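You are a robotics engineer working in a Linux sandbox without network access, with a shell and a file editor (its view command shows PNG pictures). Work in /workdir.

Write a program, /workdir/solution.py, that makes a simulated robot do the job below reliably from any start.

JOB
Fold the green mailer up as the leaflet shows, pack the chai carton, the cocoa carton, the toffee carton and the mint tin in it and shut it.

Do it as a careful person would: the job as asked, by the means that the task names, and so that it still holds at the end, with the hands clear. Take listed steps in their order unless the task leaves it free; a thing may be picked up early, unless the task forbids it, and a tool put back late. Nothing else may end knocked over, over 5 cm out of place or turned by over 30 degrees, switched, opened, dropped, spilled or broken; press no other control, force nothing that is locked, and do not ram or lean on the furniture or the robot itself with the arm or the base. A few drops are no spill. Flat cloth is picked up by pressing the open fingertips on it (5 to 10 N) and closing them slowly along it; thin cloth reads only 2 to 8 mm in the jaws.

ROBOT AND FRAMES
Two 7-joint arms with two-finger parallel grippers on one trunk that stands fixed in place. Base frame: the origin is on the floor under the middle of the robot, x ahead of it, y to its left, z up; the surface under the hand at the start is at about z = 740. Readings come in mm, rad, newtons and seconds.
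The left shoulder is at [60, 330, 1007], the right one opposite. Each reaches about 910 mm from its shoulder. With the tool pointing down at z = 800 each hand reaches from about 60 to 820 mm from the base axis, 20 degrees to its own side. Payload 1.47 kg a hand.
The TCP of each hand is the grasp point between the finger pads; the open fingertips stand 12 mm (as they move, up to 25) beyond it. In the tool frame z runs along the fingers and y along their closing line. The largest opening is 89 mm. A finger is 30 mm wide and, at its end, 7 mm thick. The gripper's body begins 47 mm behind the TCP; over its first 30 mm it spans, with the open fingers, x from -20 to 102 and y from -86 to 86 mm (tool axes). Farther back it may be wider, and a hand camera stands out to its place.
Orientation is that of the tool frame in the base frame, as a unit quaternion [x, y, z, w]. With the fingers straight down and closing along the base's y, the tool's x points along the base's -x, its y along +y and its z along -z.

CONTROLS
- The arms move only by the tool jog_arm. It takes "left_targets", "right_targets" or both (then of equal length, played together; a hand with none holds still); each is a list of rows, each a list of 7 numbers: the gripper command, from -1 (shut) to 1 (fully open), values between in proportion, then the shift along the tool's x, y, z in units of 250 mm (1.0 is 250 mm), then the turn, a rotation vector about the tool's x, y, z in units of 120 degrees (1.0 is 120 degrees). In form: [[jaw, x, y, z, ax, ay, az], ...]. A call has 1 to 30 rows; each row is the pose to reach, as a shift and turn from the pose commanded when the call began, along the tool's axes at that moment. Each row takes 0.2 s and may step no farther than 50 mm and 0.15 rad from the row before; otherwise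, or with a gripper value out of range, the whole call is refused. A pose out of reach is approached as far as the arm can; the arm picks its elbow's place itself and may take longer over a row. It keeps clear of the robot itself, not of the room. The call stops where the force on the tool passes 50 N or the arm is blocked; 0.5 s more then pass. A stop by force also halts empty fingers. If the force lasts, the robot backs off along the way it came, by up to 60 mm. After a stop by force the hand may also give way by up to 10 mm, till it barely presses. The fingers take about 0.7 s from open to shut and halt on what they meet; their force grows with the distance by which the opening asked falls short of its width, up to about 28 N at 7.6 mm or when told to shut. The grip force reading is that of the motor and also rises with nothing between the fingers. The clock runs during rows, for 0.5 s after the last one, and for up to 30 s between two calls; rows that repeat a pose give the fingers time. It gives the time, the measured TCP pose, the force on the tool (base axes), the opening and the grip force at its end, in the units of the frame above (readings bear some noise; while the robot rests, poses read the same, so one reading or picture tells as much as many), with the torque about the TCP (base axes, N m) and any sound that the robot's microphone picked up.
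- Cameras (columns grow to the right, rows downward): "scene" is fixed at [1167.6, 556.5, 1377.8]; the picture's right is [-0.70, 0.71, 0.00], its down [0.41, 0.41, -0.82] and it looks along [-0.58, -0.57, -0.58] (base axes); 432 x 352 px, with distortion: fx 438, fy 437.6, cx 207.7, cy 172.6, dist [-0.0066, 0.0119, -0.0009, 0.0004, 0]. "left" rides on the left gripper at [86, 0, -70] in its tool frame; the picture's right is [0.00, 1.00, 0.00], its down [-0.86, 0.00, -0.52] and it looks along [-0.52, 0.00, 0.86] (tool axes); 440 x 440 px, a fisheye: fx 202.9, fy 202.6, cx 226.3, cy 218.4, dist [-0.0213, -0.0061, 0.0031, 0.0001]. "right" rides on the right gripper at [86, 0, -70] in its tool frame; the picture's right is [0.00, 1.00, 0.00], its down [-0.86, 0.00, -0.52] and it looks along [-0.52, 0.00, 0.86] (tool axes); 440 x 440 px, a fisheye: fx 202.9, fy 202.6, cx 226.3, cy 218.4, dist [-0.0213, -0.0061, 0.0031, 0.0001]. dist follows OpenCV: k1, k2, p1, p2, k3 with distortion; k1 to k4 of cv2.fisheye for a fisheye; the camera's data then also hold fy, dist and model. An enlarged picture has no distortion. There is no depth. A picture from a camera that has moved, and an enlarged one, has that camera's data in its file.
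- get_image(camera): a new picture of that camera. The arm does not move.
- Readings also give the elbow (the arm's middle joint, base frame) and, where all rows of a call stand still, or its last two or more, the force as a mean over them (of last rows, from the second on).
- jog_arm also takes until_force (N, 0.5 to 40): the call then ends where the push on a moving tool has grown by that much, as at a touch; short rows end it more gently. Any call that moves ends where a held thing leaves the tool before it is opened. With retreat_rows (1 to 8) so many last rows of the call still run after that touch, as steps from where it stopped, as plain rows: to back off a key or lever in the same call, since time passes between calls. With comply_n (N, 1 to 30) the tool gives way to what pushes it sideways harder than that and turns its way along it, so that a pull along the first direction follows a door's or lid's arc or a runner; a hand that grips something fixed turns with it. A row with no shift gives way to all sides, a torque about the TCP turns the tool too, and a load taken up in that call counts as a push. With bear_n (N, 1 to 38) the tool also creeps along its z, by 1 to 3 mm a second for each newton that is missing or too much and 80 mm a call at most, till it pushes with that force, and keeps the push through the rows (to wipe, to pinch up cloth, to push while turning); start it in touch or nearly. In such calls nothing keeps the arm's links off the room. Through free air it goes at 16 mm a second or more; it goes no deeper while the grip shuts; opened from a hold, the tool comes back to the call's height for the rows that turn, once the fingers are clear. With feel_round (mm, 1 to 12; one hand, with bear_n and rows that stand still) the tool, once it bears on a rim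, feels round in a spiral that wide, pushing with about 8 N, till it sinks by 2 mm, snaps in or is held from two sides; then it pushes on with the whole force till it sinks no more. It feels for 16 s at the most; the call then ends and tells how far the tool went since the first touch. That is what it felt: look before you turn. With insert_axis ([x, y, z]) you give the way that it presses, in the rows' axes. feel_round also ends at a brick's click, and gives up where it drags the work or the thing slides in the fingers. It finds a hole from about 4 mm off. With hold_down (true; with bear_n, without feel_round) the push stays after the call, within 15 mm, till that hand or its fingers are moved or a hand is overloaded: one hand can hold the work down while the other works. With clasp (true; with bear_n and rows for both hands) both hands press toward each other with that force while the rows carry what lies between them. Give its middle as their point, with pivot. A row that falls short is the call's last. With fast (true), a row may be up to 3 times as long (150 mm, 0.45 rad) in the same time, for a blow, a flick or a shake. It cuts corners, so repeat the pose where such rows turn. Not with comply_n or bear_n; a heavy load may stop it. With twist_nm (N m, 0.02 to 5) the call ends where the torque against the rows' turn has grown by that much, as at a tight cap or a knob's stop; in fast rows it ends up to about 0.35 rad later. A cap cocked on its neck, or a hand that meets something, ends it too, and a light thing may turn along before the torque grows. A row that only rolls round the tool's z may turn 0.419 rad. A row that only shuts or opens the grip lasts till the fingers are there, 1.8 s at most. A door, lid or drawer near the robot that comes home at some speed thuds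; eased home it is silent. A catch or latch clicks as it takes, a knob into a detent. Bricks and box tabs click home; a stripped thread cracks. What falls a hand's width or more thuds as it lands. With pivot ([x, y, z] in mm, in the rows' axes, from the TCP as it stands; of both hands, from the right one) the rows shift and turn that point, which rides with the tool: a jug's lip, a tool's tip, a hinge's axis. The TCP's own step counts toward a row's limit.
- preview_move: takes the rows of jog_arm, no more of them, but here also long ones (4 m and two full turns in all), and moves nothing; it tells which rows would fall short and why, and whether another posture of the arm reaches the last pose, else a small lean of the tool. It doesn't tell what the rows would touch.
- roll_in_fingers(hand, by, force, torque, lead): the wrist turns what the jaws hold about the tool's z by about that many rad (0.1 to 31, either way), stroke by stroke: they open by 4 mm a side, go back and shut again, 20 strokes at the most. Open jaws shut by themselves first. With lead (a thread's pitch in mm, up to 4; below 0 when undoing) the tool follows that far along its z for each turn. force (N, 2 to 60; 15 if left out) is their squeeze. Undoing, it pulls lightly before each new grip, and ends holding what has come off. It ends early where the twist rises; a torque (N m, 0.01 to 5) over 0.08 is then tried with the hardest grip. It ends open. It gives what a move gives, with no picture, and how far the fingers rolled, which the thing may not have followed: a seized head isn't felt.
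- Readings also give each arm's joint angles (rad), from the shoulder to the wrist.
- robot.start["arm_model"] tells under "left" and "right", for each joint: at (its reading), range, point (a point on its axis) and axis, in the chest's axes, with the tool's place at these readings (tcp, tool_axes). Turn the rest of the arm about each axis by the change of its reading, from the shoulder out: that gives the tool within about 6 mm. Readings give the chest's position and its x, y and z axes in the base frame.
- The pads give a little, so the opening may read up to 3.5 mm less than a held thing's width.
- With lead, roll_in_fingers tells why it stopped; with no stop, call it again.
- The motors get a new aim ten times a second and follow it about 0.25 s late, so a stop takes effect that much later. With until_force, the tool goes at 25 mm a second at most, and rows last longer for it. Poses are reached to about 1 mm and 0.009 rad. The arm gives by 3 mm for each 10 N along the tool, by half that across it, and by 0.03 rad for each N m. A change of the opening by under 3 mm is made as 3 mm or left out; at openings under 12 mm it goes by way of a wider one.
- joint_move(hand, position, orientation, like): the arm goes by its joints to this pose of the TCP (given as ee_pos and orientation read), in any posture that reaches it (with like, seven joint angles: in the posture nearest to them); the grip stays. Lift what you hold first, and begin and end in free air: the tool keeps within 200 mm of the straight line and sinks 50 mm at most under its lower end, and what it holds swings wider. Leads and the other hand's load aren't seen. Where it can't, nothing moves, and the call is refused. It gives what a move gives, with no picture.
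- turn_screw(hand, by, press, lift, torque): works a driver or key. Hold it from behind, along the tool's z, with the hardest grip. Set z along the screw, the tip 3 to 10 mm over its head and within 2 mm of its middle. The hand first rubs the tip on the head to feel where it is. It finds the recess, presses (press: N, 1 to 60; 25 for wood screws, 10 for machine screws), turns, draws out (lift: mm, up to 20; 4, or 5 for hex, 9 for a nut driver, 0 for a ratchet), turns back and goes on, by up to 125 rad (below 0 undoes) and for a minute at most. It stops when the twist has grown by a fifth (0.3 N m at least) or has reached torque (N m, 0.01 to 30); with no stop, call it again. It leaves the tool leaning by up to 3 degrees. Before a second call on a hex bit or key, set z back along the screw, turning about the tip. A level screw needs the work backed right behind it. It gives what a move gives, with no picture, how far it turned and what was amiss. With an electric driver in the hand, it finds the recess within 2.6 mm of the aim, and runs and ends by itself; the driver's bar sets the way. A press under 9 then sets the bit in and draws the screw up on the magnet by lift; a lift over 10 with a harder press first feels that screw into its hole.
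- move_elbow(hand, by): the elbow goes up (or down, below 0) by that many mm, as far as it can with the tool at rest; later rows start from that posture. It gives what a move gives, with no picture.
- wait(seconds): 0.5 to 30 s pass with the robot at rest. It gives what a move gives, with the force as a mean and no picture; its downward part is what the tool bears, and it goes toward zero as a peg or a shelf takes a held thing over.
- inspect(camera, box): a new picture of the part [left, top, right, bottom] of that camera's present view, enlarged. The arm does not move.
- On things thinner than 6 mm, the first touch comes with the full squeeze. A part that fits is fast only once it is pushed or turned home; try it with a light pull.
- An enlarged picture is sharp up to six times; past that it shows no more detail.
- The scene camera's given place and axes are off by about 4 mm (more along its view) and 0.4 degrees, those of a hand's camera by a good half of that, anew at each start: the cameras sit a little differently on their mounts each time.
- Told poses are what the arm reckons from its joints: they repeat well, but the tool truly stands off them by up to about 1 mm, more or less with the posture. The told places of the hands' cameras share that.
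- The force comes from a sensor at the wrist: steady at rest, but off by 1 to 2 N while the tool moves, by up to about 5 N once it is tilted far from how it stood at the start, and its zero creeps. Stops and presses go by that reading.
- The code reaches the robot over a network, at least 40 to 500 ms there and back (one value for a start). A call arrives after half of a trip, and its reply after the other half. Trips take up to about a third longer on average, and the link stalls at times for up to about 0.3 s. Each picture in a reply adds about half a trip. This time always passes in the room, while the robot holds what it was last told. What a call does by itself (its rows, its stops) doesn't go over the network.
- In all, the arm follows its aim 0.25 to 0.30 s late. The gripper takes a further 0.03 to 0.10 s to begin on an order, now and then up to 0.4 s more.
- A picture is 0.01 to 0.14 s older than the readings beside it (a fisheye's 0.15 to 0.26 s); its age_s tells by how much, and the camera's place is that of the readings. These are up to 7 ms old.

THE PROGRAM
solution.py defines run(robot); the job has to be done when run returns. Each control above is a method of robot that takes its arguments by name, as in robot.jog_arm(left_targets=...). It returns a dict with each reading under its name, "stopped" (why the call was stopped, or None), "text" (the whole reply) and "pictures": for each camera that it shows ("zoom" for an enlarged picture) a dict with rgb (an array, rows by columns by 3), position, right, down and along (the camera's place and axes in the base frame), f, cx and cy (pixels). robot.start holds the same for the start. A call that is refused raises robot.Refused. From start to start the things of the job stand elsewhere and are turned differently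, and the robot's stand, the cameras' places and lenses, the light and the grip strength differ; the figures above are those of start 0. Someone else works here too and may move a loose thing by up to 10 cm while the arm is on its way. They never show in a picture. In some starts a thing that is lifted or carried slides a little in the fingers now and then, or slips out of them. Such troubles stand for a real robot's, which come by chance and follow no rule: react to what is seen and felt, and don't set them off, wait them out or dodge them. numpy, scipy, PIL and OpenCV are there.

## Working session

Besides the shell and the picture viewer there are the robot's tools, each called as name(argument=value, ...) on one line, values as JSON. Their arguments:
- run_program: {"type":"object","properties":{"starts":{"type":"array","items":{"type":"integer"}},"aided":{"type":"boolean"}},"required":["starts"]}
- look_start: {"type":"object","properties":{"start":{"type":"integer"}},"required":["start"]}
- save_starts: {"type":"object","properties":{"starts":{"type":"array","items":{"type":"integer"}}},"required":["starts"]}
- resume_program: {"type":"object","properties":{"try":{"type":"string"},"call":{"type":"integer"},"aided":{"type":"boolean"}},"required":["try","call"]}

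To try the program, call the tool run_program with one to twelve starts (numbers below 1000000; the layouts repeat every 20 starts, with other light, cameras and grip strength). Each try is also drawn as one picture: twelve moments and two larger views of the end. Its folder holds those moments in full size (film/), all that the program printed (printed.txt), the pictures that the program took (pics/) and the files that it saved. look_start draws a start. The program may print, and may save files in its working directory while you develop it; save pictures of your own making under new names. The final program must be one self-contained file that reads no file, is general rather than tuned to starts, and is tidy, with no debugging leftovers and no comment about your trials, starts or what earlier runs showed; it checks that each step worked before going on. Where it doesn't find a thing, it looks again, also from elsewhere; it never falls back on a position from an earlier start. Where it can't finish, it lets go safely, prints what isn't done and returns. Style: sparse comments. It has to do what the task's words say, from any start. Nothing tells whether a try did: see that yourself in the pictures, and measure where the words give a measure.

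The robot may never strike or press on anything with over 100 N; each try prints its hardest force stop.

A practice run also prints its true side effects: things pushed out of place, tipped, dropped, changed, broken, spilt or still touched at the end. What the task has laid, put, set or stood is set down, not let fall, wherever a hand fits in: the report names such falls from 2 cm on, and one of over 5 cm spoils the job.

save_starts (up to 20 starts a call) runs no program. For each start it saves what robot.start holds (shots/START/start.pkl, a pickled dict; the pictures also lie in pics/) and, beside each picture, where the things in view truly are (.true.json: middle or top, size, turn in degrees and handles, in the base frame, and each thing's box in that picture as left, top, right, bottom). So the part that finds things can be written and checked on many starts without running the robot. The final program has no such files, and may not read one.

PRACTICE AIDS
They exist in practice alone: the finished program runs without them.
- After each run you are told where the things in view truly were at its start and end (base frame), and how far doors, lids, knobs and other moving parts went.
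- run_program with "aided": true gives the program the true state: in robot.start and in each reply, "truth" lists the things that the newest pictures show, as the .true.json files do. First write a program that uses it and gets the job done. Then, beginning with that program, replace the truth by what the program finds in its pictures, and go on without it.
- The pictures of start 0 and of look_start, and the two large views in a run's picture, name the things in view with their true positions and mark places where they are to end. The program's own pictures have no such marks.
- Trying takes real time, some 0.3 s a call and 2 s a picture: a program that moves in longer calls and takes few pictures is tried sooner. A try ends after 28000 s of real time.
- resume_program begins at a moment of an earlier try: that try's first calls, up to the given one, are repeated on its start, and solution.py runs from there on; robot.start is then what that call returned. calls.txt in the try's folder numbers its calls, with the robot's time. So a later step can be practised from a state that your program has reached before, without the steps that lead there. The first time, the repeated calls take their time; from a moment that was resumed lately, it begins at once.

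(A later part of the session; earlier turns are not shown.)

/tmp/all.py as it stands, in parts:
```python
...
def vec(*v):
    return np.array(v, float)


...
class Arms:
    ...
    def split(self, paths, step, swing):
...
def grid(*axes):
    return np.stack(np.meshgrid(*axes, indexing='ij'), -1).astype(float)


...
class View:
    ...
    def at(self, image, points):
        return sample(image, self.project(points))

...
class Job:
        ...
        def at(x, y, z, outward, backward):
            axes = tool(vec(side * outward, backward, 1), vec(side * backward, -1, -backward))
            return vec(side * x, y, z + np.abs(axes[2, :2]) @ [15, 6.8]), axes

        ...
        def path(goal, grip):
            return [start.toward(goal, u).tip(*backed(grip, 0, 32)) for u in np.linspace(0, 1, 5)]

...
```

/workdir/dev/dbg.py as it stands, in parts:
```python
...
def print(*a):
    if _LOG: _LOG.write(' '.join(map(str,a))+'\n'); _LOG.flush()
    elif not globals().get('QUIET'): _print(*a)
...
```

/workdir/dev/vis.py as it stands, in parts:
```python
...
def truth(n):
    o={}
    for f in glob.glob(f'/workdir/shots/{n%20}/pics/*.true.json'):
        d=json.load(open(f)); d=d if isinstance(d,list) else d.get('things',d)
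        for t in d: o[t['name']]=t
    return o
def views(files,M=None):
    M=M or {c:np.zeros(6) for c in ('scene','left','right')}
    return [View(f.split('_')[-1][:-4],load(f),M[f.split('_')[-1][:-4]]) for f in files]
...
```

run_program(starts=[60,61,62,64,67,71,76,77], aided=true)

```text
start 60: the program ran to its end; ended at 73 s after 56 calls; force stops 0; side effects: none; picture: runs/029_start60/film.png
truly, at the start (base frame, mm): green mailer middle [598.0, 99.0, 741.0], turned -169.0 degrees; chai carton middle [819.0, 47.0, 751.0], turned -152.0 degrees; green mailer inside top [599.0, 95.0, 743.0], turned -169.0 degrees; cocoa carton middle [753.0, -141.0, 750.0], turned -87.0 degrees; toffee carton middle [818.0, -46.0, 750.0], turned 98.0 degrees; mint tin middle [873.0, -157.0, 749.0], turned -69.0 degrees; leaflet middle [571.0, -339.0, 873.0], turned -180.0 degrees; green mailer tuck flap middle [642.0, -131.0, 741.0], turned to -0.0 degrees (shut 90.0, open 0.0); green mailer right lid wing middle [532.0, -76.0, 741.0], turned to 0.0 degrees (shut 90.0, open 0.0); green mailer lid middle [628.0, -57.0, 741.0], turned to -0.0 degrees (shut 90.0, open 0.0); green mailer right back ear middle [507.0, 1.0, 741.0], turned to 0.0 degrees (shut 90.0, open 0.0); green mailer back wall middle [613.0, 20.0, 741.0], turned to -0.0 degrees (shut 90.0, open 0.0); green mailer right front ear middle [478.0, 157.0, 741.0], turned to -0.0 degrees (shut 90.0, open 0.0); green mailer left lid wing middle [724.0, -39.0, 741.0], turned to 0.0 degrees (shut 90.0, open 0.0); green mailer right wall top middle [451.0, 71.0, 741.0], turned to -0.0 degrees (shut 90.0, open 0.0); green mailer right inner wall middle [420.0, 65.0, 741.0], turned to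 -0.0 degrees (shut 90.0, open 0.0)
truly, at the end (base frame, mm): green mailer middle [510.0, 167.0, 742.0], turned -174.0 degrees; chai carton middle [819.0, 47.0, 751.0], turned -152.0 degrees; green mailer inside top [511.0, 163.0, 743.0], turned -174.0 degrees; cocoa carton middle [753.0, -141.0, 750.0], turned -87.0 degrees; toffee carton middle [818.0, -46.0, 750.0], turned 98.0 degrees; mint tin middle [873.0, -157.0, 749.0], turned -69.0 degrees; green mailer right front ear middle [395.0, 235.0, 742.0], turned to 0.0 degrees (shut 90.0, open 0.0); green mailer front wall middle [502.0, 247.0, 742.0], turned to 0.2 degrees (shut 90.0, open 0.0); green mailer right outer wall middle [394.0, 155.0, 742.0], turned to 0.0 degrees (shut 90.0, open 0.0); green mailer right wall top middle [361.0, 152.0, 742.0], turned to 0.0 degrees (shut 90.0, open 0.0); green mailer left front ear middle [609.0, 257.0, 742.0], turned to 0.0 degrees (shut 90.0, open 0.0); green mailer right inner wall middle [330.0, 148.0, 742.0], turned to 0.0 degrees (shut 90.0, open 0.0); green mailer left outer wall middle [627.0, 179.0, 742.0], turned to 0.0 degrees (shut 90.0, open 0.0); green mailer right back ear middle [412.0, 77.0, 742.0], turned to 0.2 degrees (shut 90.0, open 0.0); green mailer back wall middle [519.0, 87.0, 742.0], turned to -0.0 degrees (shut 90.0, open 0.0); green mailer left wall top middle [659.0, 183.0, 742.0], turned to 0.0 degrees (shut 90.0, open 0.0)
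truly, parts that move: green mailer tuck flap turns from 90 (shut) to 0 (open) degrees: -0 at the start, -0 to -0 on the way, -0 at the end; green mailer right lid wing turns from 90 (shut) to 0 (open) degrees: 0 at the start, 0 to 0.1 on the way, 0.1 at the end; green mailer lid turns from 90 (shut) to 0 (open) degrees: -0 at the start, -0 to -0 on the way, 0 at the end; green mailer right back ear turns from 90 (shut) to 0 (open) degrees: 0 at the start, 0 to 0.2 on the way, 0.2 at the end; green mailer back wall turns from 90 (shut) to 0 (open) degrees: -0 at the start, -0 to -0 on the way, -0 at the end; green mailer right front ear turns from 90 (shut) to 0 (open) degrees: -0 at the start, -0 to -0 on the way, 0 at the end; green mailer left lid wing turns from 90 (shut) to 0 (open) degrees: 0 at the start, 0 to 0.2 on the way, 0.2 at the end; green mailer right wall top turns from 90 (shut) to 0 (open) degrees: -0 at the start, -0 to -0 on the way, 0 at the end

start 61: the program ran to its end; ended at 624 s after 381 calls; force stops 0; side effects: none; picture: runs/029_start61/film.png
truly, at the start (base frame, mm): green mailer middle [497.0, 28.0, 741.0], turned 155.0 degrees; chai carton middle [798.0, 111.0, 751.0], turned -144.0 degrees; green mailer inside top [495.0, 24.0, 743.0], turned 155.0 degrees; cocoa carton middle [688.0, 152.0, 750.0], turned 146.0 degrees; toffee carton middle [766.0, -128.0, 750.0], turned 83.0 degrees; mint tin middle [798.0, 31.0, 749.0], turned 78.0 degrees; leaflet middle [554.0, -332.0, 873.0], turned -175.0 degrees; green mailer right front ear middle [434.0, 146.0, 741.0], turned to -0.0 degrees (shut 90.0, open 0.0); green mailer tuck flap middle [396.0, -184.0, 741.0], turned to -0.0 degrees (shut 90.0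, open 0.0); green mailer lid middle [428.0, -116.0, 741.0], turned to -0.0 degrees (shut 90.0, open 0.0); green mailer right wall top middle [362.0, 92.0, 741.0], turned to -0.0 degrees (shut 90.0, open 0.0); green mailer right inner wall middle [333.0, 106.0, 741.0], turned to -0.0 degrees (shut 90.0, open 0.0); green mailer left lid wing middle [517.0, -158.0, 741.0], turned to 0.0 degrees (shut 90.0, open 0.0); green mailer right outer wall middle [391.0, 79.0, 741.0], turned to -0.0 degrees (shut 90.0, open 0.0); green mailer front wall middle [531.0, 100.0, 741.0], turned to 0.0 degrees (shut 90.0, open 0.0); green mailer right lid wing middle [340.0, -74.0, 741.0], turned to 0.0 degrees (shut 90.0, open 0.0)
truly, at the end (base frame, mm): green mailer middle [479.0, 52.0, 741.0], turned 91.0 degrees; leaflet middle [599.0, -295.0, 873.0], turned -179.0 degrees; green mailer right wall top middle [477.0, 137.0, 800.0], turned to 80.6 degrees (shut 90.0, open 0.0); green mailer right front ear middle [507.0, 138.0, 769.0], turned to 89.5 degrees (shut 90.0, open 0.0); green mailer right outer wall middle [477.0, 140.0, 771.0], turned to 89.6 degrees (shut 90.0, open 0.0); green mailer right lid wing middle [478.0, 127.0, 779.0], turned to 94.0 degrees (shut 90.0, open 0.0); green mailer right inner wall middle [477.0, 133.0, 772.0], turned to 98.6 degrees (shut 90.0, open 0.0); green mailer lid middle [479.0, 52.0, 800.0], turned to 88.0 degrees (shut 90.0, open 0.0); green mailer tuck flap middle [528.0, 53.0, 775.0], turned to 91.6 degrees (shut 90.0, open 0.0); green mailer front wall middle [531.0, 53.0, 770.0], turned to 89.2 degrees (shut 90.0, open 0.0); green mailer back wall middle [428.0, 51.0, 771.0], turned to 91.2 degrees (shut 90.0, open 0.0)
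truly, parts that move: green mailer right front ear turns from 90 (shut) to 0 (open) degrees: -0 at the start, -28.2 to 161.9 on the way, 89.5 at the end; green mailer tuck flap turns from 90 (shut) to 0 (open) degrees: -0 at the start, -0.8 to 122.5 on the way, 91.6 at the end; green mailer lid turns from 90 (shut) to 0 (open) degrees: -0 at the start, -0.7 to 88 on the way, 88 at the end; green mailer right wall top turns from 90 (shut) to 0 (open) degrees: -0 at the start, -1.4 to 99.3 on the way, 80.6 at the end; green mailer right inner wall turns from 90 (shut) to 0 (open) degrees: -0 at the start, -1.1 to 108.9 on the way, 98.6 at the end; green mailer left lid wing turns from 90 (shut) to 0 (open) degrees: 0 at the start, 0 to 163.8 on the way, 94 at the end; green mailer right outer wall turns from 90 (shut) to 0 (open) degrees: -0 at the start, -4.4 to 90.5 on the way, 89.6 at the end; green mailer front wall turns from 90 (shut) to 0 (open) degrees: 0 at the start, 0 to 148.6 on the way, 89.2 at the end

start 62: the program ran to its end; ended at 270 s after 160 calls; force stops 0; side effects: none; picture: runs/029_start62/film.png
truly, at the start (base frame, mm): green mailer middle [559.0, -13.0, 741.0], turned 175.0 degrees; chai carton middle [789.0, 96.0, 751.0], turned 172.0 degrees; green mailer inside top [558.0, -17.0, 743.0], turned 175.0 degrees; cocoa carton middle [823.0, -92.0, 750.0], turned 50.0 degrees; toffee carton middle [806.0, -215.0, 750.0], turned -107.0 degrees; mint tin middle [719.0, -179.0, 749.0], turned 124.0 degrees; green mailer right lid wing middle [447.0, -164.0, 741.0], turned to 0.0 degrees (shut 90.0, open 0.0); green mailer right back ear middle [445.0, -83.0, 741.0], turned to 0.0 degrees (shut 90.0, open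 0.0); green mailer right front ear middle [459.0, 75.0, 741.0], turned to -0.0 degrees (shut 90.0, open 0.0); green mailer lid middle [545.0, -172.0, 741.0], turned to -0.0 degrees (shut 90.0, open 0.0); green mailer tuck flap middle [538.0, -247.0, 741.0], turned to -0.0 degrees (shut 90.0, open 0.0); green mailer back wall middle [552.0, -94.0, 741.0], turned to -0.0 degrees (shut 90.0, open 0.0); green mailer right outer wall middle [442.0, -3.0, 741.0], turned to -0.0 degrees (shut 90.0, open 0.0); green mailer right wall top middle [409.0, 0.0, 741.0], turned to -0.0 degrees (shut 90.0, open 0.0); green mailer front wall middle [566.0, 67.0, 741.0], turned to 0.0 degrees (shut 90.0, open 0.0); green mailer right inner wall middle [378.0, 3.0, 741.0], turned to -0.0 degrees (shut 90.0, open 0.0)
truly, at the end (base frame, mm): green mailer middle [476.0, -1.0, 741.0], turned 91.0 degrees; chai carton middle [789.0, 96.0, 751.0], turned 172.0 degrees; cocoa carton middle [823.0, -92.0, 750.0], turned 50.0 degrees; toffee carton middle [806.0, -215.0, 750.0], turned -107.0 degrees; mint tin middle [719.0, -179.0, 749.0], turned 124.0 degrees; cardamom pot middle [900.0, 5.0, 777.0], turned -171.0 degrees; coffee pot middle [900.0, -165.0, 777.0], turned -180.0 degrees; tea pot middle [900.0, -80.0, 777.0], turned 171.0 degrees; ginger pot middle [980.0, 5.0, 777.0], turned 171.0 degrees; leaflet middle [565.0, -434.0, 873.0], turned 178.0 degrees; sugar pot middle [980.0, -165.0, 777.0], turned -180.0 degrees; green mailer front wall middle [528.0, -1.0, 770.0], turned to 89.2 degrees (shut 90.0, open 0.0); milk powder pot middle [980.0, -80.0, 777.0], turned -171.0 degrees; green mailer tuck flap middle [424.0, -2.0, 925.0], turned to -0.0 degrees (shut 90.0, open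 0.0); green mailer right front ear middle [504.0, 84.0, 769.0], turned to 89.4 degrees (shut 90.0, open 0.0); green mailer right wall top middle [475.0, 84.0, 800.0], turned to 80.3 degrees (shut 90.0, open 0.0)
truly, parts that move: green mailer right lid wing turns from 90 (shut) to 0 (open) degrees: 0 at the start, 0 to 0.3 on the way, 0.2 at the end; green mailer right back ear turns from 90 (shut) to 0 (open) degrees: 0 at the start, -0.8 to 156.9 on the way, 89.4 at the end; green mailer right front ear turns from 90 (shut) to 0 (open) degrees: -0 at the start, -27.8 to 160.1 on the way, 89.4 at the end; green mailer lid turns from 90 (shut) to 0 (open) degrees: -0 at the start, -0 to 0.7 on the way, 0.4 at the end; green mailer tuck flap turns from 90 (shut) to 0 (open) degrees: -0 at the start, -0 to -0 on the way, -0 at the end; green mailer back wall turns from 90 (shut) to 0 (open) degrees: -0 at the start, -0 to 136.3 on the way, 89.6 at the end; green mailer right outer wall turns from 90 (shut) to 0 (open) degrees: -0 at the start, -4.1 to 90.5 on the way, 89.6 at the end; green mailer right wall top turns from 90 (shut) to 0 (open) degrees: -0 at the start, -1.3 to 99.3 on the way, 80.3 at the end

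start 64: the program ran to its end; ended at 785 s after 432 calls; force stops 0; side effects: none; picture: runs/029_start64/film.png
truly, at the start (base frame, mm): green mailer middle [506.0, 82.0, 741.0], turned 177.0 degrees; chai carton middle [814.0, 161.0, 751.0], turned 113.0 degrees; green mailer inside top [505.0, 78.0, 743.0], turned 177.0 degrees; cocoa carton middle [710.0, -47.0, 750.0], turned 23.0 degrees; toffee carton middle [791.0, -142.0, 750.0], turned 22.0 degrees; mint tin middle [798.0, 66.0, 749.0], turned 85.0 degrees; leaflet middle [541.0, -317.0, 873.0], turned -179.0 degrees; green mailer tuck flap middle [494.0, -152.0, 741.0], turned to -0.0 degrees (shut 90.0, open 0.0); green mailer right lid wing middle [400.0, -72.0, 741.0], turned to 0.0 degrees (shut 90.0, open 0.0); green mailer lid middle [498.0, -77.0, 741.0], turned to -0.0 degrees (shut 90.0, open 0.0); green mailer right front ear middle [402.0, 167.0, 741.0], turned to -0.0 degrees (shut 90.0, open 0.0); green mailer front wall middle [510.0, 162.0, 741.0], turned to 0.0 degrees (shut 90.0, open 0.0); green mailer back wall middle [502.0, 2.0, 741.0], turned to -0.0 degrees (shut 90.0, open 0.0); green mailer right back ear middle [394.0, 9.0, 741.0], turned to 0.0 degrees (shut 90.0, open 0.0); green mailer left lid wing middle [596.0, -82.0, 741.0], turned to 0.0 degrees (shut 90.0, open 0.0); green mailer left front ear middle [617.0, 156.0, 741.0], turned to -0.0 degrees (shut 90.0, open 0.0)
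truly, at the end (base frame, mm): green mailer middle [479.0, 51.0, 741.0], turned 90.0 degrees; leaflet middle [596.0, -285.0, 873.0], turned -176.0 degrees; green mailer right wall top middle [478.0, 136.0, 800.0], turned to 81.1 degrees (shut 90.0, open 0.0); green mailer right front ear middle [508.0, 136.0, 769.0], turned to 89.5 degrees (shut 90.0, open 0.0); green mailer right outer wall middle [478.0, 139.0, 771.0], turned to 89.6 degrees (shut 90.0, open 0.0); green mailer right lid wing middle [478.0, 126.0, 778.0], turned to 94.9 degrees (shut 90.0, open 0.0); green mailer right inner wall middle [478.0, 132.0, 772.0], turned to 98.1 degrees (shut 90.0, open 0.0); green mailer lid middle [479.0, 51.0, 799.0], turned to 88.9 degrees (shut 90.0, open 0.0); green mailer tuck flap middle [528.0, 51.0, 774.0], turned to 90.7 degrees (shut 90.0, open 0.0); green mailer front wall middle [531.0, 51.0, 770.0], turned to 89.2 degrees (shut 90.0, open 0.0); green mailer back wall middle [428.0, 50.0, 771.0], turned to 91.2 degrees (shut 90.0, open 0.0)
truly, parts that move: green mailer tuck flap turns from 90 (shut) to 0 (open) degrees: -0 at the start, -0 to 123 on the way, 90.7 at the end; green mailer right lid wing turns from 90 (shut) to 0 (open) degrees: 0 at the start, 0 to 164.2 on the way, 94.9 at the end; green mailer lid turns from 90 (shut) to 0 (open) degrees: -0 at the start, -1.5 to 88.9 on the way, 88.9 at the end; green mailer right front ear turns from 90 (shut) to 0 (open) degrees: -0 at the start, -27.8 to 160.7 on the way, 89.5 at the end; green mailer front wall turns from 90 (shut) to 0 (open) degrees: 0 at the start, -0.1 to 148.3 on the way, 89.2 at the end; green mailer back wall turns from 90 (shut) to 0 (open) degrees: -0 at the start, -0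 to 136.3 on the way, 91.2 at the end; green mailer right back ear turns from 90 (shut) to 0 (open) degrees: 0 at the start, -0.7 to 158 on the way, 89.4 at the end; green mailer left lid wing turns from 90 (shut) to 0 (open) degrees: 0 at the start, 0 to 165.3 on the way, 95.5 at the end

start 67: the program ran to its end; ended at 801 s after 417 calls; force stops 0; side effects: none; picture: runs/029_start67/film.png
truly, at the start (base frame, mm): green mailer middle [521.0, -86.0, 741.0], turned 30.0 degrees; chai carton middle [881.0, -280.0, 751.0], turned -121.0 degrees; green mailer inside top [519.0, -82.0, 743.0], turned 30.0 degrees; cocoa carton middle [799.0, -17.0, 750.0], turned 133.0 degrees; toffee carton middle [817.0, -117.0, 750.0], turned 93.0 degrees; mint tin middle [719.0, -222.0, 749.0], turned -20.0 degrees; green mailer tuck flap middle [405.0, 118.0, 741.0], turned to -0.0 degrees (shut 90.0, open 0.0); green mailer lid middle [442.0, 52.0, 741.0], turned to -0.0 degrees (shut 90.0, open 0.0); green mailer right lid wing middle [527.0, 102.0, 741.0], turned to 0.0 degrees (shut 90.0, open 0.0); green mailer back wall middle [481.0, -16.0, 741.0], turned to -0.0 degrees (shut 90.0, open 0.0); green mailer left lid wing middle [357.0, 4.0, 741.0], turned to 0.0 degrees (shut 90.0, open 0.0); green mailer right back ear middle [575.0, 36.0, 741.0], turned to 0.0 degrees (shut 90.0, open 0.0); leaflet middle [499.0, -416.0, 873.0], turned 179.0 degrees; green mailer left back ear middle [389.0, -71.0, 741.0], turned to 0.0 degrees (shut 90.0, open 0.0); green mailer left inner wall middle [364.0, -176.0, 741.0], turned to -0.0 degrees (shut 90.0, open 0.0); green mailer left front ear middle [468.0, -208.0, 741.0], turned to -0.0 degrees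 (shut 90.0, open 0.0)
truly, at the end (base frame, mm): green mailer middle [498.0, 36.0, 741.0], turned 81.0 degrees; green mailer right wall top middle [511.0, 120.0, 800.0], turned to 81.3 degrees (shut 90.0, open 0.0); green mailer right lid wing middle [510.0, 110.0, 780.0], turned to 95.1 degrees (shut 90.0, open 0.0); green mailer right front ear middle [540.0, 116.0, 769.0], turned to 89.5 degrees (shut 90.0, open 0.0); green mailer right outer wall middle [511.0, 124.0, 771.0], turned to 89.6 degrees (shut 90.0, open 0.0); green mailer right inner wall middle [510.0, 116.0, 772.0], turned to 97.9 degrees (shut 90.0, open 0.0); leaflet middle [499.0, -416.0, 873.0], turned 179.0 degrees; green mailer lid middle [497.0, 36.0, 801.0], turned to 86.6 degrees (shut 90.0, open 0.0); green mailer tuck flap middle [546.0, 29.0, 778.0], turned to 92.9 degrees (shut 90.0, open 0.0); green mailer front wall middle [549.0, 28.0, 770.0], turned to 89.2 degrees (shut 90.0, open 0.0); green mailer back wall middle [447.0, 44.0, 771.0], turned to 91.3 degrees (shut 90.0, open 0.0); green mailer left wall top middle [485.0, -48.0, 800.0], turned to 80.0 degrees (shut 90.0, open 0.0); green mailer left lid wing middle [487.0, -38.0, 780.0], turned to 95.3 degrees (shut 90.0, open 0.0); green mailer left inner wall middle [485.0, -44.0, 773.0], turned to 99.2 degrees (shut 90.0, open 0.0); green mailer left outer wall middle [484.0, -51.0, 771.0], turned to 89.6 degrees (shut 90.0, open 0.0)
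truly, parts that move: green mailer tuck flap turns from 90 (shut) to 0 (open) degrees: -0 at the start, -1.7 to 123.1 on the way, 92.9 at the end; green mailer lid turns from 90 (shut) to 0 (open) degrees: -0 at the start, -1.2 to 86.6 on the way, 86.6 at the end; green mailer right lid wing turns from 90 (shut) to 0 (open) degrees: 0 at the start, 0 to 164.1 on the way, 95.1 at the end; green mailer back wall turns from 90 (shut) to 0 (open) degrees: -0 at the start, -0.3 to 136.3 on the way, 91.3 at the end; green mailer left lid wing turns from 90 (shut) to 0 (open) degrees: 0 at the start, 0 to 165 on the way, 95.3 at the end; green mailer right back ear turns from 90 (shut) to 0 (open) degrees: 0 at the start, -0.7 to 155.9 on the way, 89.4 at the end; green mailer left back ear turns from 90 (shut) to 0 (open) degrees: 0 at the start, -1.3 to 156.5 on the way, 89.5 at the end; green mailer left inner wall turns from 90 (shut) to 0 (open) degrees: -0 at the start, -0 to 109 on the way, 99.2 at the end

start 71: the program ran to its end; ended at 559 s after 306 calls; force stops 0; side effects: none; picture: runs/029_start71/film.png
truly, at the start (base frame, mm): green mailer middle [519.0, 27.0, 741.0], turned -176.0 degrees; chai carton middle [895.0, 85.0, 751.0], turned -79.0 degrees; green mailer inside top [519.0, 23.0, 743.0], turned -176.0 degrees; cocoa carton middle [817.0, 12.0, 750.0], turned 172.0 degrees; toffee carton middle [723.0, -213.0, 750.0], turned -119.0 degrees; mint tin middle [707.0, -91.0, 749.0], turned -19.0 degrees; green mailer right front ear middle [406.0, 98.0, 741.0], turned to -0.0 degrees (shut 90.0, open 0.0); green mailer front wall middle [513.0, 107.0, 741.0], turned to 0.0 degrees (shut 90.0, open 0.0); green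 mailer right outer wall middle [402.0, 18.0, 741.0], turned to -0.0 degrees (shut 90.0, open 0.0); green mailer right wall top middle [369.0, 16.0, 741.0], turned to -0.0 degrees (shut 90.0, open 0.0); green mailer right inner wall middle [338.0, 13.0, 741.0], turned to -0.0 degrees (shut 90.0, open 0.0); green mailer left front ear middle [620.0, 113.0, 741.0], turned to -0.0 degrees (shut 90.0, open 0.0); green mailer right lid wing middle [433.0, -140.0, 741.0], turned to 0.0 degrees (shut 90.0, open 0.0); green mailer right back ear middle [417.0, -60.0, 741.0], turned to 0.0 degrees (shut 90.0, open 0.0); green mailer lid middle [530.0, -132.0, 741.0], turned to -0.0 degrees (shut 90.0, open 0.0); green mailer tuck flap middle [536.0, -207.0, 741.0], turned to -0.0 degrees (shut 90.0, open 0.0)
truly, at the end (base frame, mm): green mailer middle [475.0, -1.0, 741.0], turned 91.0 degrees; chai carton middle [982.0, 82.0, 751.0], turned -76.0 degrees; cocoa carton middle [817.0, 12.0, 750.0], turned 172.0 degrees; toffee carton middle [475.0, -27.0, 753.0], turned 0.0 degrees; mint tin middle [475.0, 27.0, 752.0], turned 1.0 degrees; green mailer tuck flap middle [425.0, -1.0, 925.0], turned to 0.0 degrees (shut 90.0, open 0.0); leaflet middle [582.0, -430.0, 873.0], turned 179.0 degrees; green mailer front wall middle [527.0, 0.0, 770.0], turned to 89.3 degrees (shut 90.0, open 0.0); cardamom pot middle [900.0, 5.0, 777.0], turned -171.0 degrees; green mailer lid middle [424.0, -1.0, 849.0], turned to 0.8 degrees (shut 90.0, open 0.0); green mailer right wall top middle [475.0, 84.0, 800.0], turned to 80.4 degrees (shut 90.0, open 0.0); coffee pot middle [900.0, -165.0, 777.0], turned -180.0 degrees; green mailer right front ear middle [504.0, 85.0, 769.0], turned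 to 89.4 degrees (shut 90.0, open 0.0); green mailer right lid wing middle [423.0, 97.0, 850.0], turned to 0.1 degrees (shut 90.0, open 0.0); green mailer left wall top middle [476.0, -86.0, 800.0], turned to 80.1 degrees (shut 90.0, open 0.0); tea pot middle [900.0, -80.0, 777.0], turned 171.0 degrees
truly, parts that move: green mailer right front ear turns from 90 (shut) to 0 (open) degrees: -0 at the start, -27.8 to 159 on the way, 89.4 at the end; green mailer front wall turns from 90 (shut) to 0 (open) degrees: 0 at the start, 0 to 148.2 on the way, 89.3 at the end; green mailer right outer wall turns from 90 (shut) to 0 (open) degrees: -0 at the start, -4.3 to 90.5 on the way, 89.6 at the end; green mailer right wall top turns from 90 (shut) to 0 (open) degrees: -0 at the start, -1.3 to 99.3 on the way, 80.4 at the end; green mailer right inner wall turns from 90 (shut) to 0 (open) degrees: -0 at the start, -1 to 109.8 on the way, 98.8 at the end; green mailer left front ear turns from 90 (shut) to 0 (open) degrees: -0 at the start, -27.8 to 158.3 on the way, 89.4 at the end; green mailer right lid wing turns from 90 (shut) to 0 (open) degrees: 0 at the start, 0 to 0.1 on the way, 0.1 at the end; green mailer right back ear turns from 90 (shut) to 0 (open) degrees: 0 at the start, -0.6 to 158.8 on the way, 89.5 at the end

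start 76: the program ran to its end; ended at 467 s after 263 calls; force stops 0; side effects: none; picture: runs/029_start76/film.png
truly, at the start (base frame, mm): green mailer middle [623.0, 38.0, 741.0], turned 101.0 degrees; chai carton middle [850.0, 76.0, 751.0], turned 135.0 degrees; green mailer inside top [619.0, 37.0, 743.0], turned 101.0 degrees; cocoa carton middle [792.0, -52.0, 750.0], turned -126.0 degrees; toffee carton middle [923.0, 232.0, 750.0], turned -65.0 degrees; mint tin middle [860.0, -184.0, 749.0], turned 154.0 degrees; leaflet middle [588.0, -276.0, 873.0], turned 177.0 degrees; green mailer left lid wing middle [485.0, -89.0, 741.0], turned to 0.0 degrees (shut 90.0, open 0.0); green mailer right lid wing middle [447.0, 103.0, 741.0], turned to 0.0 degrees (shut 90.0, open 0.0); green mailer left back ear middle [566.0, -83.0, 741.0], turned to 0.0 degrees (shut 90.0, open 0.0); green mailer right back ear middle [524.0, 128.0, 741.0], turned to 0.0 degrees (shut 90.0, open 0.0); green mailer tuck flap middle [392.0, -7.0, 741.0], turned to -0.0 degrees (shut 90.0, open 0.0); green mailer lid middle [466.0, 7.0, 741.0], turned to -0.0 degrees (shut 90.0, open 0.0); green mailer right inner wall middle [588.0, 216.0, 741.0], turned to -0.0 degrees (shut 90.0, open 0.0); green mailer right wall top middle [594.0, 185.0, 741.0], turned to -0.0 degrees (shut 90.0, open 0.0); green mailer right outer wall middle [600.0, 153.0, 741.0], turned to -0.0 degrees (shut 90.0, open 0.0)
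truly, at the end (base frame, mm): green mailer middle [476.0, 98.0, 741.0], turned 91.0 degrees; chai carton middle [850.0, 76.0, 751.0], turned 135.0 degrees; cocoa carton middle [792.0, -52.0, 750.0], turned -126.0 degrees; toffee carton middle [923.0, 232.0, 750.0], turned -65.0 degrees; mint tin middle [479.0, 123.0, 752.0], turned 0.0 degrees; cardamom pot middle [950.0, 155.0, 777.0], turned -171.0 degrees; coffee pot middle [950.0, -15.0, 777.0], turned -180.0 degrees; leaflet middle [588.0, -278.0, 873.0], turned 177.0 degrees; tea pot middle [950.0, 70.0, 777.0], turned 171.0 degrees; green mailer front wall middle [528.0, 98.0, 770.0], turned to 89.2 degrees (shut 90.0, open 0.0); green mailer right front ear middle [504.0, 183.0, 769.0], turned to 89.4 degrees (shut 90.0, open 0.0); green mailer right wall top middle [475.0, 183.0, 800.0], turned to 81.0 degrees (shut 90.0, open 0.0); green mailer tuck flap middle [426.0, 97.0, 925.0], turned to 0.0 degrees (shut 90.0, open 0.0); ginger pot middle [1030.0, 155.0, 777.0], turned 171.0 degrees; green mailer left front ear middle [506.0, 13.0, 769.0], turned to 89.4 degrees (shut 90.0, open 0.0); sugar pot middle [1030.0, -15.0, 777.0], turned -180.0 degrees
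truly, parts that move: green mailer left lid wing turns from 90 (shut) to 0 (open) degrees: 0 at the start, 0 to 0.3 on the way, 0.3 at the end; green mailer right lid wing turns from 90 (shut) to 0 (open) degrees: 0 at the start, 0 to 0.4 on the way, 0.4 at the end; green mailer left back ear turns from 90 (shut) to 0 (open) degrees: 0 at the start, -1.3 to 155.1 on the way, 89.5 at the end; green mailer right back ear turns from 90 (shut) to 0 (open) degrees: 0 at the start, -4.6 to 156.1 on the way, 89.4 at the end; green mailer tuck flap turns from 90 (shut) to 0 (open) degrees: -0 at the start, -0 to -0 on the way, 0 at the end; green mailer lid turns from 90 (shut) to 0 (open) degrees: -0 at the start, -0 to 1 on the way, 0.8 at the end; green mailer right inner wall turns from 90 (shut) to 0 (open) degrees: -0 at the start, -1.1 to 109 on the way, 98.2 at the end; green mailer right wall top turns from 90 (shut) to 0 (open) degrees: -0 at the start, -1.4 to 99.2 on the way, 81 at the end

start 77: the program ran to its end; ended at 722 s after 437 calls; force stops 0; side effects: none; picture: runs/029_start77/film.png
truly, at the start (base frame, mm): green mailer middle [447.0, 65.0, 741.0], turned 157.0 degrees; chai carton middle [767.0, 6.0, 751.0], turned 3.0 degrees; green mailer inside top [446.0, 61.0, 743.0], turned 157.0 degrees; cocoa carton middle [664.0, -119.0, 750.0], turned 152.0 degrees; toffee carton middle [817.0, -86.0, 750.0], turned 84.0 degrees; mint tin middle [674.0, 156.0, 749.0], turned 37.0 degrees; leaflet middle [613.0, -301.0, 873.0], turned -179.0 degrees; green mailer front wall middle [478.0, 139.0, 741.0], turned to 0.0 degrees (shut 90.0, open 0.0); green mailer left lid wing middle [476.0, -121.0, 741.0], turned to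 0.0 degrees (shut 90.0, open 0.0); green mailer right front ear middle [379.0, 179.0, 741.0], turned to -0.0 degrees (shut 90.0, open 0.0); green mailer left back ear middle [516.0, -50.0, 741.0], turned to 0.0 degrees (shut 90.0, open 0.0); green mailer left front ear middle [577.0, 96.0, 741.0], turned to -0.0 degrees (shut 90.0, open 0.0); green mailer left inner wall middle [614.0, -5.0, 741.0], turned to -0.0 degrees (shut 90.0, open 0.0); green mailer left wall top middle [585.0, 7.0, 741.0], turned to -0.0 degrees (shut 90.0, open 0.0); green mailer right outer wall middle [339.0, 110.0, 741.0], turned to -0.0 degrees (shut 90.0, open 0.0); green mailer left outer wall middle [556.0, 19.0, 741.0], turned to -0.0 degrees (shut 90.0, open 0.0)
truly, at the end (base frame, mm): green mailer middle [529.0, 101.0, 741.0], turned 91.0 degrees; chai carton middle [534.0, 130.0, 772.0], turned -178.0 degrees; green mailer inside top [525.0, 101.0, 743.0], turned 91.0 degrees; cocoa carton middle [535.0, 72.0, 773.0], turned -178.0 degrees; toffee carton middle [531.0, 75.0, 753.0], turned 2.0 degrees; leaflet middle [641.0, -354.0, 873.0], turned 176.0 degrees; green mailer right lid wing middle [509.0, 176.0, 842.0], turned to 93.9 degrees (shut 90.0, open 0.0); green mailer right wall top middle [527.0, 186.0, 800.0], turned to 81.9 degrees (shut 90.0, open 0.0); green mailer tuck flap middle [529.0, 101.0, 902.0], turned to 60.9 degrees (shut 90.0, open 0.0); green mailer right front ear middle [556.0, 186.0, 769.0], turned to 89.4 degrees (shut 90.0, open 0.0); green mailer right outer wall middle [527.0, 189.0, 771.0], turned to 89.6 degrees (shut 90.0, open 0.0); green mailer right inner wall middle [527.0, 182.0, 772.0], turned to 97.3 degrees (shut 90.0, open 0.0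); green mailer lid middle [491.0, 100.0, 848.0], turned to 15.4 degrees (shut 90.0, open 0.0); green mailer front wall middle [581.0, 102.0, 770.0], turned to 89.5 degrees (shut 90.0, open 0.0); green mailer back wall middle [477.0, 99.0, 771.0], turned to 90.1 degrees (shut 90.0, open 0.0); green mailer left lid wing middle [513.0, 25.0, 842.0], turned to 94.5 degrees (shut 90.0, open 0.0)
truly, parts that move: green mailer front wall turns from 90 (shut) to 0 (open) degrees: 0 at the start, 0 to 148.6 on the way, 89.5 at the end; green mailer left lid wing turns from 90 (shut) to 0 (open) degrees: 0 at the start, 0 to 164.7 on the way, 94.5 at the end; green mailer right front ear turns from 90 (shut) to 0 (open) degrees: -0 at the start, -28.1 to 161.2 on the way, 89.4 at the end; green mailer left back ear turns from 90 (shut) to 0 (open) degrees: 0 at the start, -1.4 to 156.6 on the way, 89.5 at the end; green mailer left front ear turns from 90 (shut) to 0 (open) degrees: -0 at the start, -28.1 to 154.2 on the way, 89.4 at the end; green mailer left inner wall turns from 90 (shut) to 0 (open) degrees: -0 at the start, -0 to 109.4 on the way, 98.7 at the end; green mailer left wall top turns from 90 (shut) to 0 (open) degrees: -0 at the start, -0 to 95.4 on the way, 80.5 at the end; green mailer right outer wall turns from 90 (shut) to 0 (open) degrees: -0 at the start, -4 to 90.5 on the way, 89.6 at the end
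```

```bash
cd /workdir; for d in runs/029_*; do echo == $d; grep -E "^(FAILED|retry|ears|in box|flaps|The mailer|Not done)" $d/log.txt | cut -c1-200 | tr '\n' ';'; echo; grep ^END $d/log.txt | tail -1; done
```

```text
== runs/029_start60
FAILED the mailer is not to be seen;Not done: raising the front wall, raising the back wall, locking the right wall, locking the left wall, packing the goods, folding the lid's flaps, shutting the lid (the mailer is not to be seen).;
END 511,168,186 s0.34 err 0.8,0.7,-0.1 E231 M 1,1,2 -174 t0 mint -327,360,9 -69 t0 toff -283,244,10 98 t0 chai -294,152,11 -152 t0 coco -209,332,10 -87 t0 
== runs/029_start61
ears 95 105;ears 90 90;in box 0.7732516;in box 0.5793111;in box 0.8831013;in box 0.680534;flaps 0 70 115 100;The mailer is folded, packed and shut.;
END 479,53,92 s0.39 err -0.1,0.6,0.5 E231 M -1,-0,1 91 t0 mint 28,-3,12 1 t0 toff -27,-2,13 -179 t0 chai 28,0,32 -178 t0 coco -30,-4,33 -179 t0 bw=91 fw=89 lbe=90 lfe=90 liw=100 llw=94 low=90 lwt=80 lid=88 rbe=89 rfe=90 riw=99 rlw=94 row=90 rwt=81 tf=92
== runs/029_start62
ears 95 105;ears 95 90;FAILED not to be seen: toffee carton;Not done: packing the goods, folding the lid's flaps, shutting the lid (not to be seen: toffee carton).;
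END 476,-1,90 s0.56 err -0.4,-0.3,-1.1 E131 M 0,-0,1 91 t0 mint -177,-244,9 124 t0 toff -213,-331,10 -107 t0 chai 98,-313,11 172 t0 coco -90,-347,10 50 t0 bw=90 fw=89 lbe=90 lfe=89 liw=98 low=90 lwt=81 rbe=89 rfe=89 riw=99 row=90 rwt=80
== runs/029_start64
ears 130 100;ears 90 90;in box 0.7602212;in box 0.7209821;in box 0.9816092;retry a good slipped out of the fingers;in box 0.7426602;flaps 0 70 100 100;The mailer is folded, packed and shut.;
END 480,50,90 s0.46 err 0.6,-0.7,0.3 E229 M 1,1,1 90 t0 mint 30,-3,12 -1 t0 toff -26,-0,13 0 t0 chai 30,-1,32 1 t0 coco -30,-0,33 0 t0 bw=91 fw=89 lbe=90 lfe=89 liw=99 llw=96 low=90 lwt=80 lid=89 rbe=89 rfe=90 riw=98 rlw=95 row=90 rwt=81 tf=91
== runs/029_start67
ears 120 105;ears 95 90;in box 0.76740634;in box 0.711344;retry stopped in row 2 (right hand): the arm was blocked (forearm on something outside); the commanded pose is now the measured one;in box 0.98531204;in box 0.7404737;flaps 0 70 115 100;The mailer is folded, packed and shut.;
END 494,37,78 s0.42 err -4.0,1.4,-3.2 E130 M -1,-4,1 81 t0 mint 28,-3,12 -8 t0 toff -27,-9,13 171 t0 chai 28,-5,32 171 t0 coco -30,-7,33 171 t0 bw=91 fw=89 lbe=90 lfe=90 liw=99 llw=95 low=90 lwt=80 lid=87 rbe=89 rfe=90 riw=98 rlw=95 row=90 rwt=81 tf=93
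== runs/029_start71
ears 115 105;ears 95 90;in box 0.75158703;in box 0.6699733;retry the chai carton has been moved;retry no hand gets at the chai carton;retry no hand gets at the chai carton;retry no hand gets at the chai carton;retry no hand gets at the chai carton;retry no hand gets at the chai carton;retry no hand gets at the chai carton;FAILED no hand gets at the chai carton;Not done: packing the goods, folding the lid's flaps, shutting the lid (no hand gets at the chai carton).;
END 474,-1,91 s0.43 err -0.6,0.4,-0.5 E130 M -0,-1,1 91 t0 mint 28,-1,12 1 t0 toff -26,-0,13 0 t0 chai 78,-508,11 -76 t0 coco 10,-343,10 172 t0 bw=90 fw=89 lbe=90 lfe=89 liw=99 low=90 lwt=80 rbe=90 rfe=89 riw=99 row=90 rwt=80
== runs/029_start76
ears 95 90;ears 85 90;in box 0.736097;retry a pose was out of reach;FAILED not to be seen: mint tin;Not done: packing the goods, folding the lid's flaps, shutting the lid (not to be seen: mint tin).;
END 475,96,90 s0.42 err -1.3,-2.0,-1.0 E279 M 2,-1,1 91 t0 mint 27,-4,12 0 t0 toff 136,-448,10 -65 t0 chai -20,-375,11 135 t0 coco -148,-317,10 -126 t0 bw=90 fw=89 lbe=90 lfe=89 liw=99 low=90 lwt=80 rbe=89 rfe=89 riw=98 row=90 rwt=81
== runs/029_start77
ears 100 85;ears 85 90;in box 0.77494204;retry stopped in row 11 (right hand): the arm was blocked (forearm on something outside); the commanded pose is now the measured one;retry stopped in row 11 (right hand): the arm was blocked; the commanded pose is now the measured one;retry stopped in row 12 (right hand): the arm was blocked; the commanded pose is now the measured one;in box 0.721715;retry the chai carton slipped out of the fingers;in box 0.9039822;in box 0.7890813;flaps 0 65 80 100;FAILED the lid does not stay shut;Not done: shutting the lid (the lid does not stay shut).;
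END 490,99,92 s0.17 err -38.8,-1.8,1.4 E281 M 0,-39,1 91 t0 mint 29,-44,12 2 t0 toff -26,-40,13 2 t0 chai 29,-45,32 -178 t0 coco -29,-44,33 -178 t0 bw=90 fw=90 lbe=90 lfe=89 liw=99 llw=94 low=90 lwt=80 lid=15 rbe=89 rfe=89 riw=97 rlw=94 row=90 rwt=82 tf=61
```

```bash
cd /workdir && ls runs/029_start61/pics | sed -n 8,14p; grep -B7 -A5 "^retry" runs/029_start77/log.txt | cut -c1-220 | head -50; echo; grep -B5 -A5 "^retry" runs/029_start67/log.txt | cut -c1-220
```

```text
002_scene.png
003_left.json
003_left.png
004_right.json
004_right.png
008_scene.json
008_scene.png
in box 0.77494204
#191 t315 |L 27,-109,155 o80 F-0,-1,-0 q0.3,0.5,0.0,1.6,0.0,1.3,0.3 |   
pack toffee carton inf
fetch toffee carton 20.03743573720763
  to [680.         -25.17079861 740.        ] 114.12567111843482 54.003268383862164
#192 t319 |L 304,-110,270 o89 F-0,1,-1 q-0.2,0.2,-0.2,1.8,0.5,1.3,-0.5 |   
#193 t322 |L 305,-109,270 o89 |R -260,-317,165 o68 F4,1,2 T-4,60,-34 q0.3,0.9,-0.5,1.2,1.5,1.2,-1.8 |  stopped in row 11 (right hand): the arm was blocked (forearm on something outside); the commanded pose is now the mea
retry stopped in row 11 (right hand): the arm was blocked (forearm on something outside); the commanded pose is now the measured one
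#194 t324 |R -262,-315,166 o80 F4,1,2 T-3,61,-32 q |   ['the right forearm leant on something, up to 7 N']
#195 t326 |R -315,-294,276 o80 F4,1,1 T-6,55,-31 q0.3,0.7,-0.6,1.2,1.3,1.4,-1.7 |   ['the right forearm leant on something, up to 5 N']
#196 t329 |L 304,-109,269 o89 F1,0,-0 |R -427,-142,358 o89 F2,1,1 T-14,30,-9 q0.6,0.3,-1.0,1.4,0.7,1.6,-0.4 |   
#197 t332 |L 68,-272,179 o89 F-0,0,-1 |R -193,-269,177 o89 F1,1,0 T-16,16,-8 q0.4,0.5,-0.2,1.7,-0.1,0.4,0.3 1.1,0.8,-0.9,1.5,0.7,0.6,0.0 |   
#198 t333 q |   
--
  SEE #201 chai carton 765,6,4 s0.67 err -1.8,0.2,0.8
  SEE #201 cocoa carton 663,-119,153 s0.22 err -1.1,-0.0,0.6
pack toffee carton inf
fetch toffee carton 17.449461311547168
  to [680.         -25.17079861 740.        ] 112.94048243420562 56.42536576124545
#202 t341 |L 304,-110,269 o89 F0,1,-0 |R -426,-142,357 o89 F2,1,-0 T-12,31,-9 q-0.2,0.1,-0.1,1.8,0.5,1.3,-0.5 0.6,0.3,-1.0,1.4,0.7,1.5,-0.4 |   
#203 t344 |L 305,-109,269 o89 F1,1,-0 |R -263,-297,143 o68 F3,2,2 T-8,56,-34 q0.4,0.8,-0.5,1.3,1.4,1.2,-1.7 |  stopped in row 11 (right hand): the arm was blocked; the commanded pose is now the measured one ['the right f
retry stopped in row 11 (right hand): the arm was blocked; the commanded pose is now the measured one
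#204 t346 |R -266,-296,145 o80 F4,1,2 T-6,59,-32 q |   
#205 t348 |R -316,-275,258 o80 F4,2,1 T-11,55,-35 q0.3,0.6,-0.6,1.3,1.3,1.3,-1.6 |   
#206 t351 |L 304,-109,269 o89 F1,0,-0 |R -426,-143,360 o88 F2,1,1 T-15,30,-10 q0.6,0.3,-1.0,1.4,0.7,1.5,-0.3 |   
#207 t354 |L 67,-272,180 o89 F-0,0,-1 |R -193,-270,180 o88 F1,1,0 T-19,17,-9 q0.4,0.5,-0.2,1.7,-0.1,0.4,0.4 1.0,0.8,-0.9,1.5,0.6,0.6,0.1 |   
#208 t355 q |   
--
  SEE #211 chai carton 765,6,4 s0.64 err -1.8,0.3,1.0
  SEE #211 cocoa carton 663,-119,152 s0.23 err -1.5,-0.4,0.3
pack toffee carton inf
fetch toffee carton 17.446089454607357
  to [680.         -25.17079861 740.        ] 112.85592478920475 56.503026185946744
#212 t363 |L 303,-110,268 o89 |R -425,-143,359 o88 F2,1,1 T-11,33,-9 q-0.2,0.1,-0.1,1.8,0.5,1.3,-0.5 0.6,0.3,-1.0,1.4,0.7,1.6,-0.3 |   
#213 t366 |L 303,-109,269 o89 |R -240,-320,120 o68 F3,1,2 T-5,54,-31 q0.3,1.0,-0.4,1.2,1.5,1.1,-1.9 |  stopped in row 12 (right hand): the arm was blocked; the commanded pose is now the measured one ['the right wrist lea
retry stopped in row 12 (right hand): the arm was blocked; the commanded pose is now the measured one
#214 t368 |R -242,-319,123 o80 F4,1,2 T-2,59,-32 q |   
#215 t370 |R -296,-299,234 o80 F4,1,2 T-2,59,-31 q0.2,0.8,-0.5,1.2,1.3,1.3,-1.8 |   
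#216 t373 |L 304,-110,268 o89 F0,1,-0 |R -427,-142,360 o89 F2,1,1 T-11,30,-10 q0.5,0.3,-0.9,1.4,0.7,1.5,-0.3 |   
#217 t376 |L 68,-272,180 o89 F-0,0,-1 |R -192,-269,181 o89 F1,2,0 T-21,16,-8 q0.4,0.5,-0.1,1.7,-0.2,0.4,0.4 1.0,0.8,-0.8,1.5,0.6,0.6,0.1 |   
#218 t377 q |   
--
#289 t481 |L -72,-229,8 o38 q |   
#290 t482 |L -71,-229,86 o34 q0.5,0.9,-0.2,1.1,0.2,1.0,2.5 | chai -71,-231,11 -55 t0  stopped in row 2 (left hand): the held thing left the tool; the commanded pose is now the measured one 
#291 t483 q |  stopped in row 1 (left hand): the held thing left the tool; the commanded pose is now the measured one 
#292 t484 q |   
#293 t488 |L 30,-68,87 o34 q0.2,0.4,0.2,1.8,-0.0,1.0,0.4 |   
#294 t489 q |   
  SEE #297 box 475,101,91 s0.40 err -0.6,-0.1,0.5 gap 1.2 1.4s
retry the chai carton slipped out of the fingers

  SEE #272 chai carton 880,-280,59 s0.45 err -0.5,0.5,-0.3
#273 t512 |R -284,-408,16 o87 q0.6,1.5,-1.0,1.0,1.1,0.4,0.1 |   
#274 t514 |R -284,-407,15 o59 F-0,1,-1 q | chai -281,-401,14 -121 t0   
#275 t518 |R -241,-204,47 o59 F-1,0,-0 q1.2,1.6,-1.5,1.3,0.8,1.2,1.4 | M 38,-0,1 82 t0 mint 66,-6,12 -7 t0 toff 12,-0,13 172 t0 chai -234,-203,46 180 t0   ['the right forearm leant on something, up to 15 N']
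#276 t520 |R -240,-209,49 o59 F0,1,-0 q | chai -233,-208,48 179 t1  stopped in row 2 (right hand): the arm was blocked (forearm on something outside); the commanded pose is now the measured one ['the right forearm leant 
retry stopped in row 2 (right hand): the arm was blocked (forearm on something outside); the commanded pose is now the measured one
#277 t522 |R -236,-215,47 o59 F-0,1,-0 q | chai -229,-214,45 179 t3  stopped in row 7 (right hand): the arm was blocked (forearm on something outside); the commanded pose is now the measured one ['the right forearm leant
#278 t524 |R -234,-215,49 o71 F0,1,-0 q | chai -228,-213,11 -170 t0   ['the right forearm leant on something, up to 5 N']
#279 t527 |R -187,-203,169 o71 q1.2,1.4,-1.6,1.2,0.7,1.4,1.4 |   
#280 t530 |R -365,-144,359 o87 q0.6,0.5,-1.2,1.3,0.9,1.7,-0.5 |   
#281 t534 |L 19,-271,180 o89 |R -241,-269,180 o87 q0.6,0.7,-0.2,1.4,-0.2,0.6,0.7 1.0,0.8,-1.2,1.7,1.1,0.7,-0.5 |   
```

```bash
cd /workdir && grep -c leant runs/029_*/log.txt; cat > /tmp/lf.py <<'E'
import sys; sys.path.insert(0,'/workdir/dev')
from vis import *
for s in sys.argv[1:]:
    fs=sorted(glob.glob(f'/workdir/runs/{s}/pics/*_scene.png')); n=int(s.split('start')[1]); c=vec(*truth(n)['leaflet']['centre']); print(s,truth(n)['leaflet'])
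    g=grid(np.arange(-200,200,4),np.arange(-140,140,4)); P=c+g[...,:1]*X+g[...,1:]*vec(0,-.5,.866)
    ref=None; o=''
    for f in fs:
        v=views([f])[0]; im=np.nan_to_num(v.at(v.value,P)).astype(np.float32)
        if ref is None: ref=im
        r=cv2.matchTemplate(cv2.copyMakeBorder(im,25,25,25,25,cv2.BORDER_REPLICATE),ref,cv2.TM_CCOEFF_NORMED); i=np.array(np.unravel_index(r.argmax(),r.shape))-25
        o+=' %s:%d,%d'%(f.split('/')[-1][:3],*(4*i))
    print(o)
E
python3 /tmp/lf.py 029_start61 029_start64 029_start77; grep -n "leant" runs/029_start6[14]/log.txt | cut -c1-250
```

```text
runs/029_start60/log.txt:0
runs/029_start61/log.txt:0
runs/029_start62/log.txt:0
runs/029_start64/log.txt:1
runs/029_start67/log.txt:4
runs/029_start71/log.txt:0
runs/029_start76/log.txt:0
runs/029_start77/log.txt:6
029_start61 {'name': 'leaflet', 'centre': [554.0, -332.0, 873.0], 'size': [420.0, 193.0, 265.0], 'yaw': -175.0, 'tilt': 0, 'foot_top_z': [740.0, 1005.0], 'box': [7, 136, 110, 351]}
 000:0,0 002:0,0 008:0,0 014:0,0 030:0,0 044:0,0 057:0,0 064:0,0 087:0,0 094:0,0 109:0,0 114:0,0 129:0,0 150:0,0 164:0,0 186:0,0 192:0,0 198:0,0 209:0,0 215:0,0 223:0,0 233:0,0 240:0,0 251:0,0 257:0,0 265:0,0 275:0,0 282:0,0 293:0,0 299:0,0 307:0,0 317:0,0 324:0,0 332:0,0 342:0,0 350:0,0 368:0,0 382:-4,8 410:20,-24
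029_start64 {'name': 'leaflet', 'centre': [541.0, -317.0, 873.0], 'size': [420.0, 193.0, 265.0], 'yaw': -179.0, 'tilt': 0, 'foot_top_z': [740.0, 1005.0], 'box': [10, 113, 118, 344]}
 000:0,0 002:0,0 008:0,0 014:0,0 029:0,0 041:0,0 053:0,0 062:0,0 085:0,0 092:0,0 107:0,0 112:0,0 127:0,0 151:0,0 165:0,0 185:0,0 191:0,0 197:0,0 208:0,0 215:0,0 226:0,0 232:0,0 240:0,0 250:0,0 257:0,0 268:0,0 274:0,0 282:0,0 292:0,0 299:0,0 310:0,0 316:0,0 324:0,0 334:0,0 341:0,0 354:0,0 360:0,0 371:0,0 377:0,0 385:0,0 395:0,0 403:0,0 421:0,0 434:-24,20 461:24,-20
029_start77 {'name': 'leaflet', 'centre': [613.0, -301.0, 873.0], 'size': [420.0, 193.0, 265.0], 'yaw': -179.0, 'tilt': 0, 'foot_top_z': [740.0, 1005.0], 'box': [5, 154, 123, 354]}
 000:0,0 002:0,0 007:0,0 013:0,0 029:0,0 042:0,0 055:0,0 063:0,0 086:0,0 093:0,0 107:0,0 112:0,0 127:0,0 148:0,0 162:0,0 185:0,0 191:0,0 197:0,0 205:0,0 215:0,0 227:24,4 238:24,8 249:44,36 255:64,-84 266:12,-100 272:52,52 280:52,52 290:52,52 297:52,52 308:52,52 315:52,52 325:52,52 333:56,56 339:52,52 347:52,52 357:52,52 364:52,52 375:52,52 381:52,52 389:52,52 399:52,52 407:52,52 425:52,52 438:52,52 466:52,52
runs/029_start64/log.txt:348:#395 t713 |R -106,111,99 o50 F-1,-0,0 q1.9,-1.0,-1.5,2.9,0.4,-0.3,-1.6 |   ['the right wrist leant on something, up to 7 N']
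```

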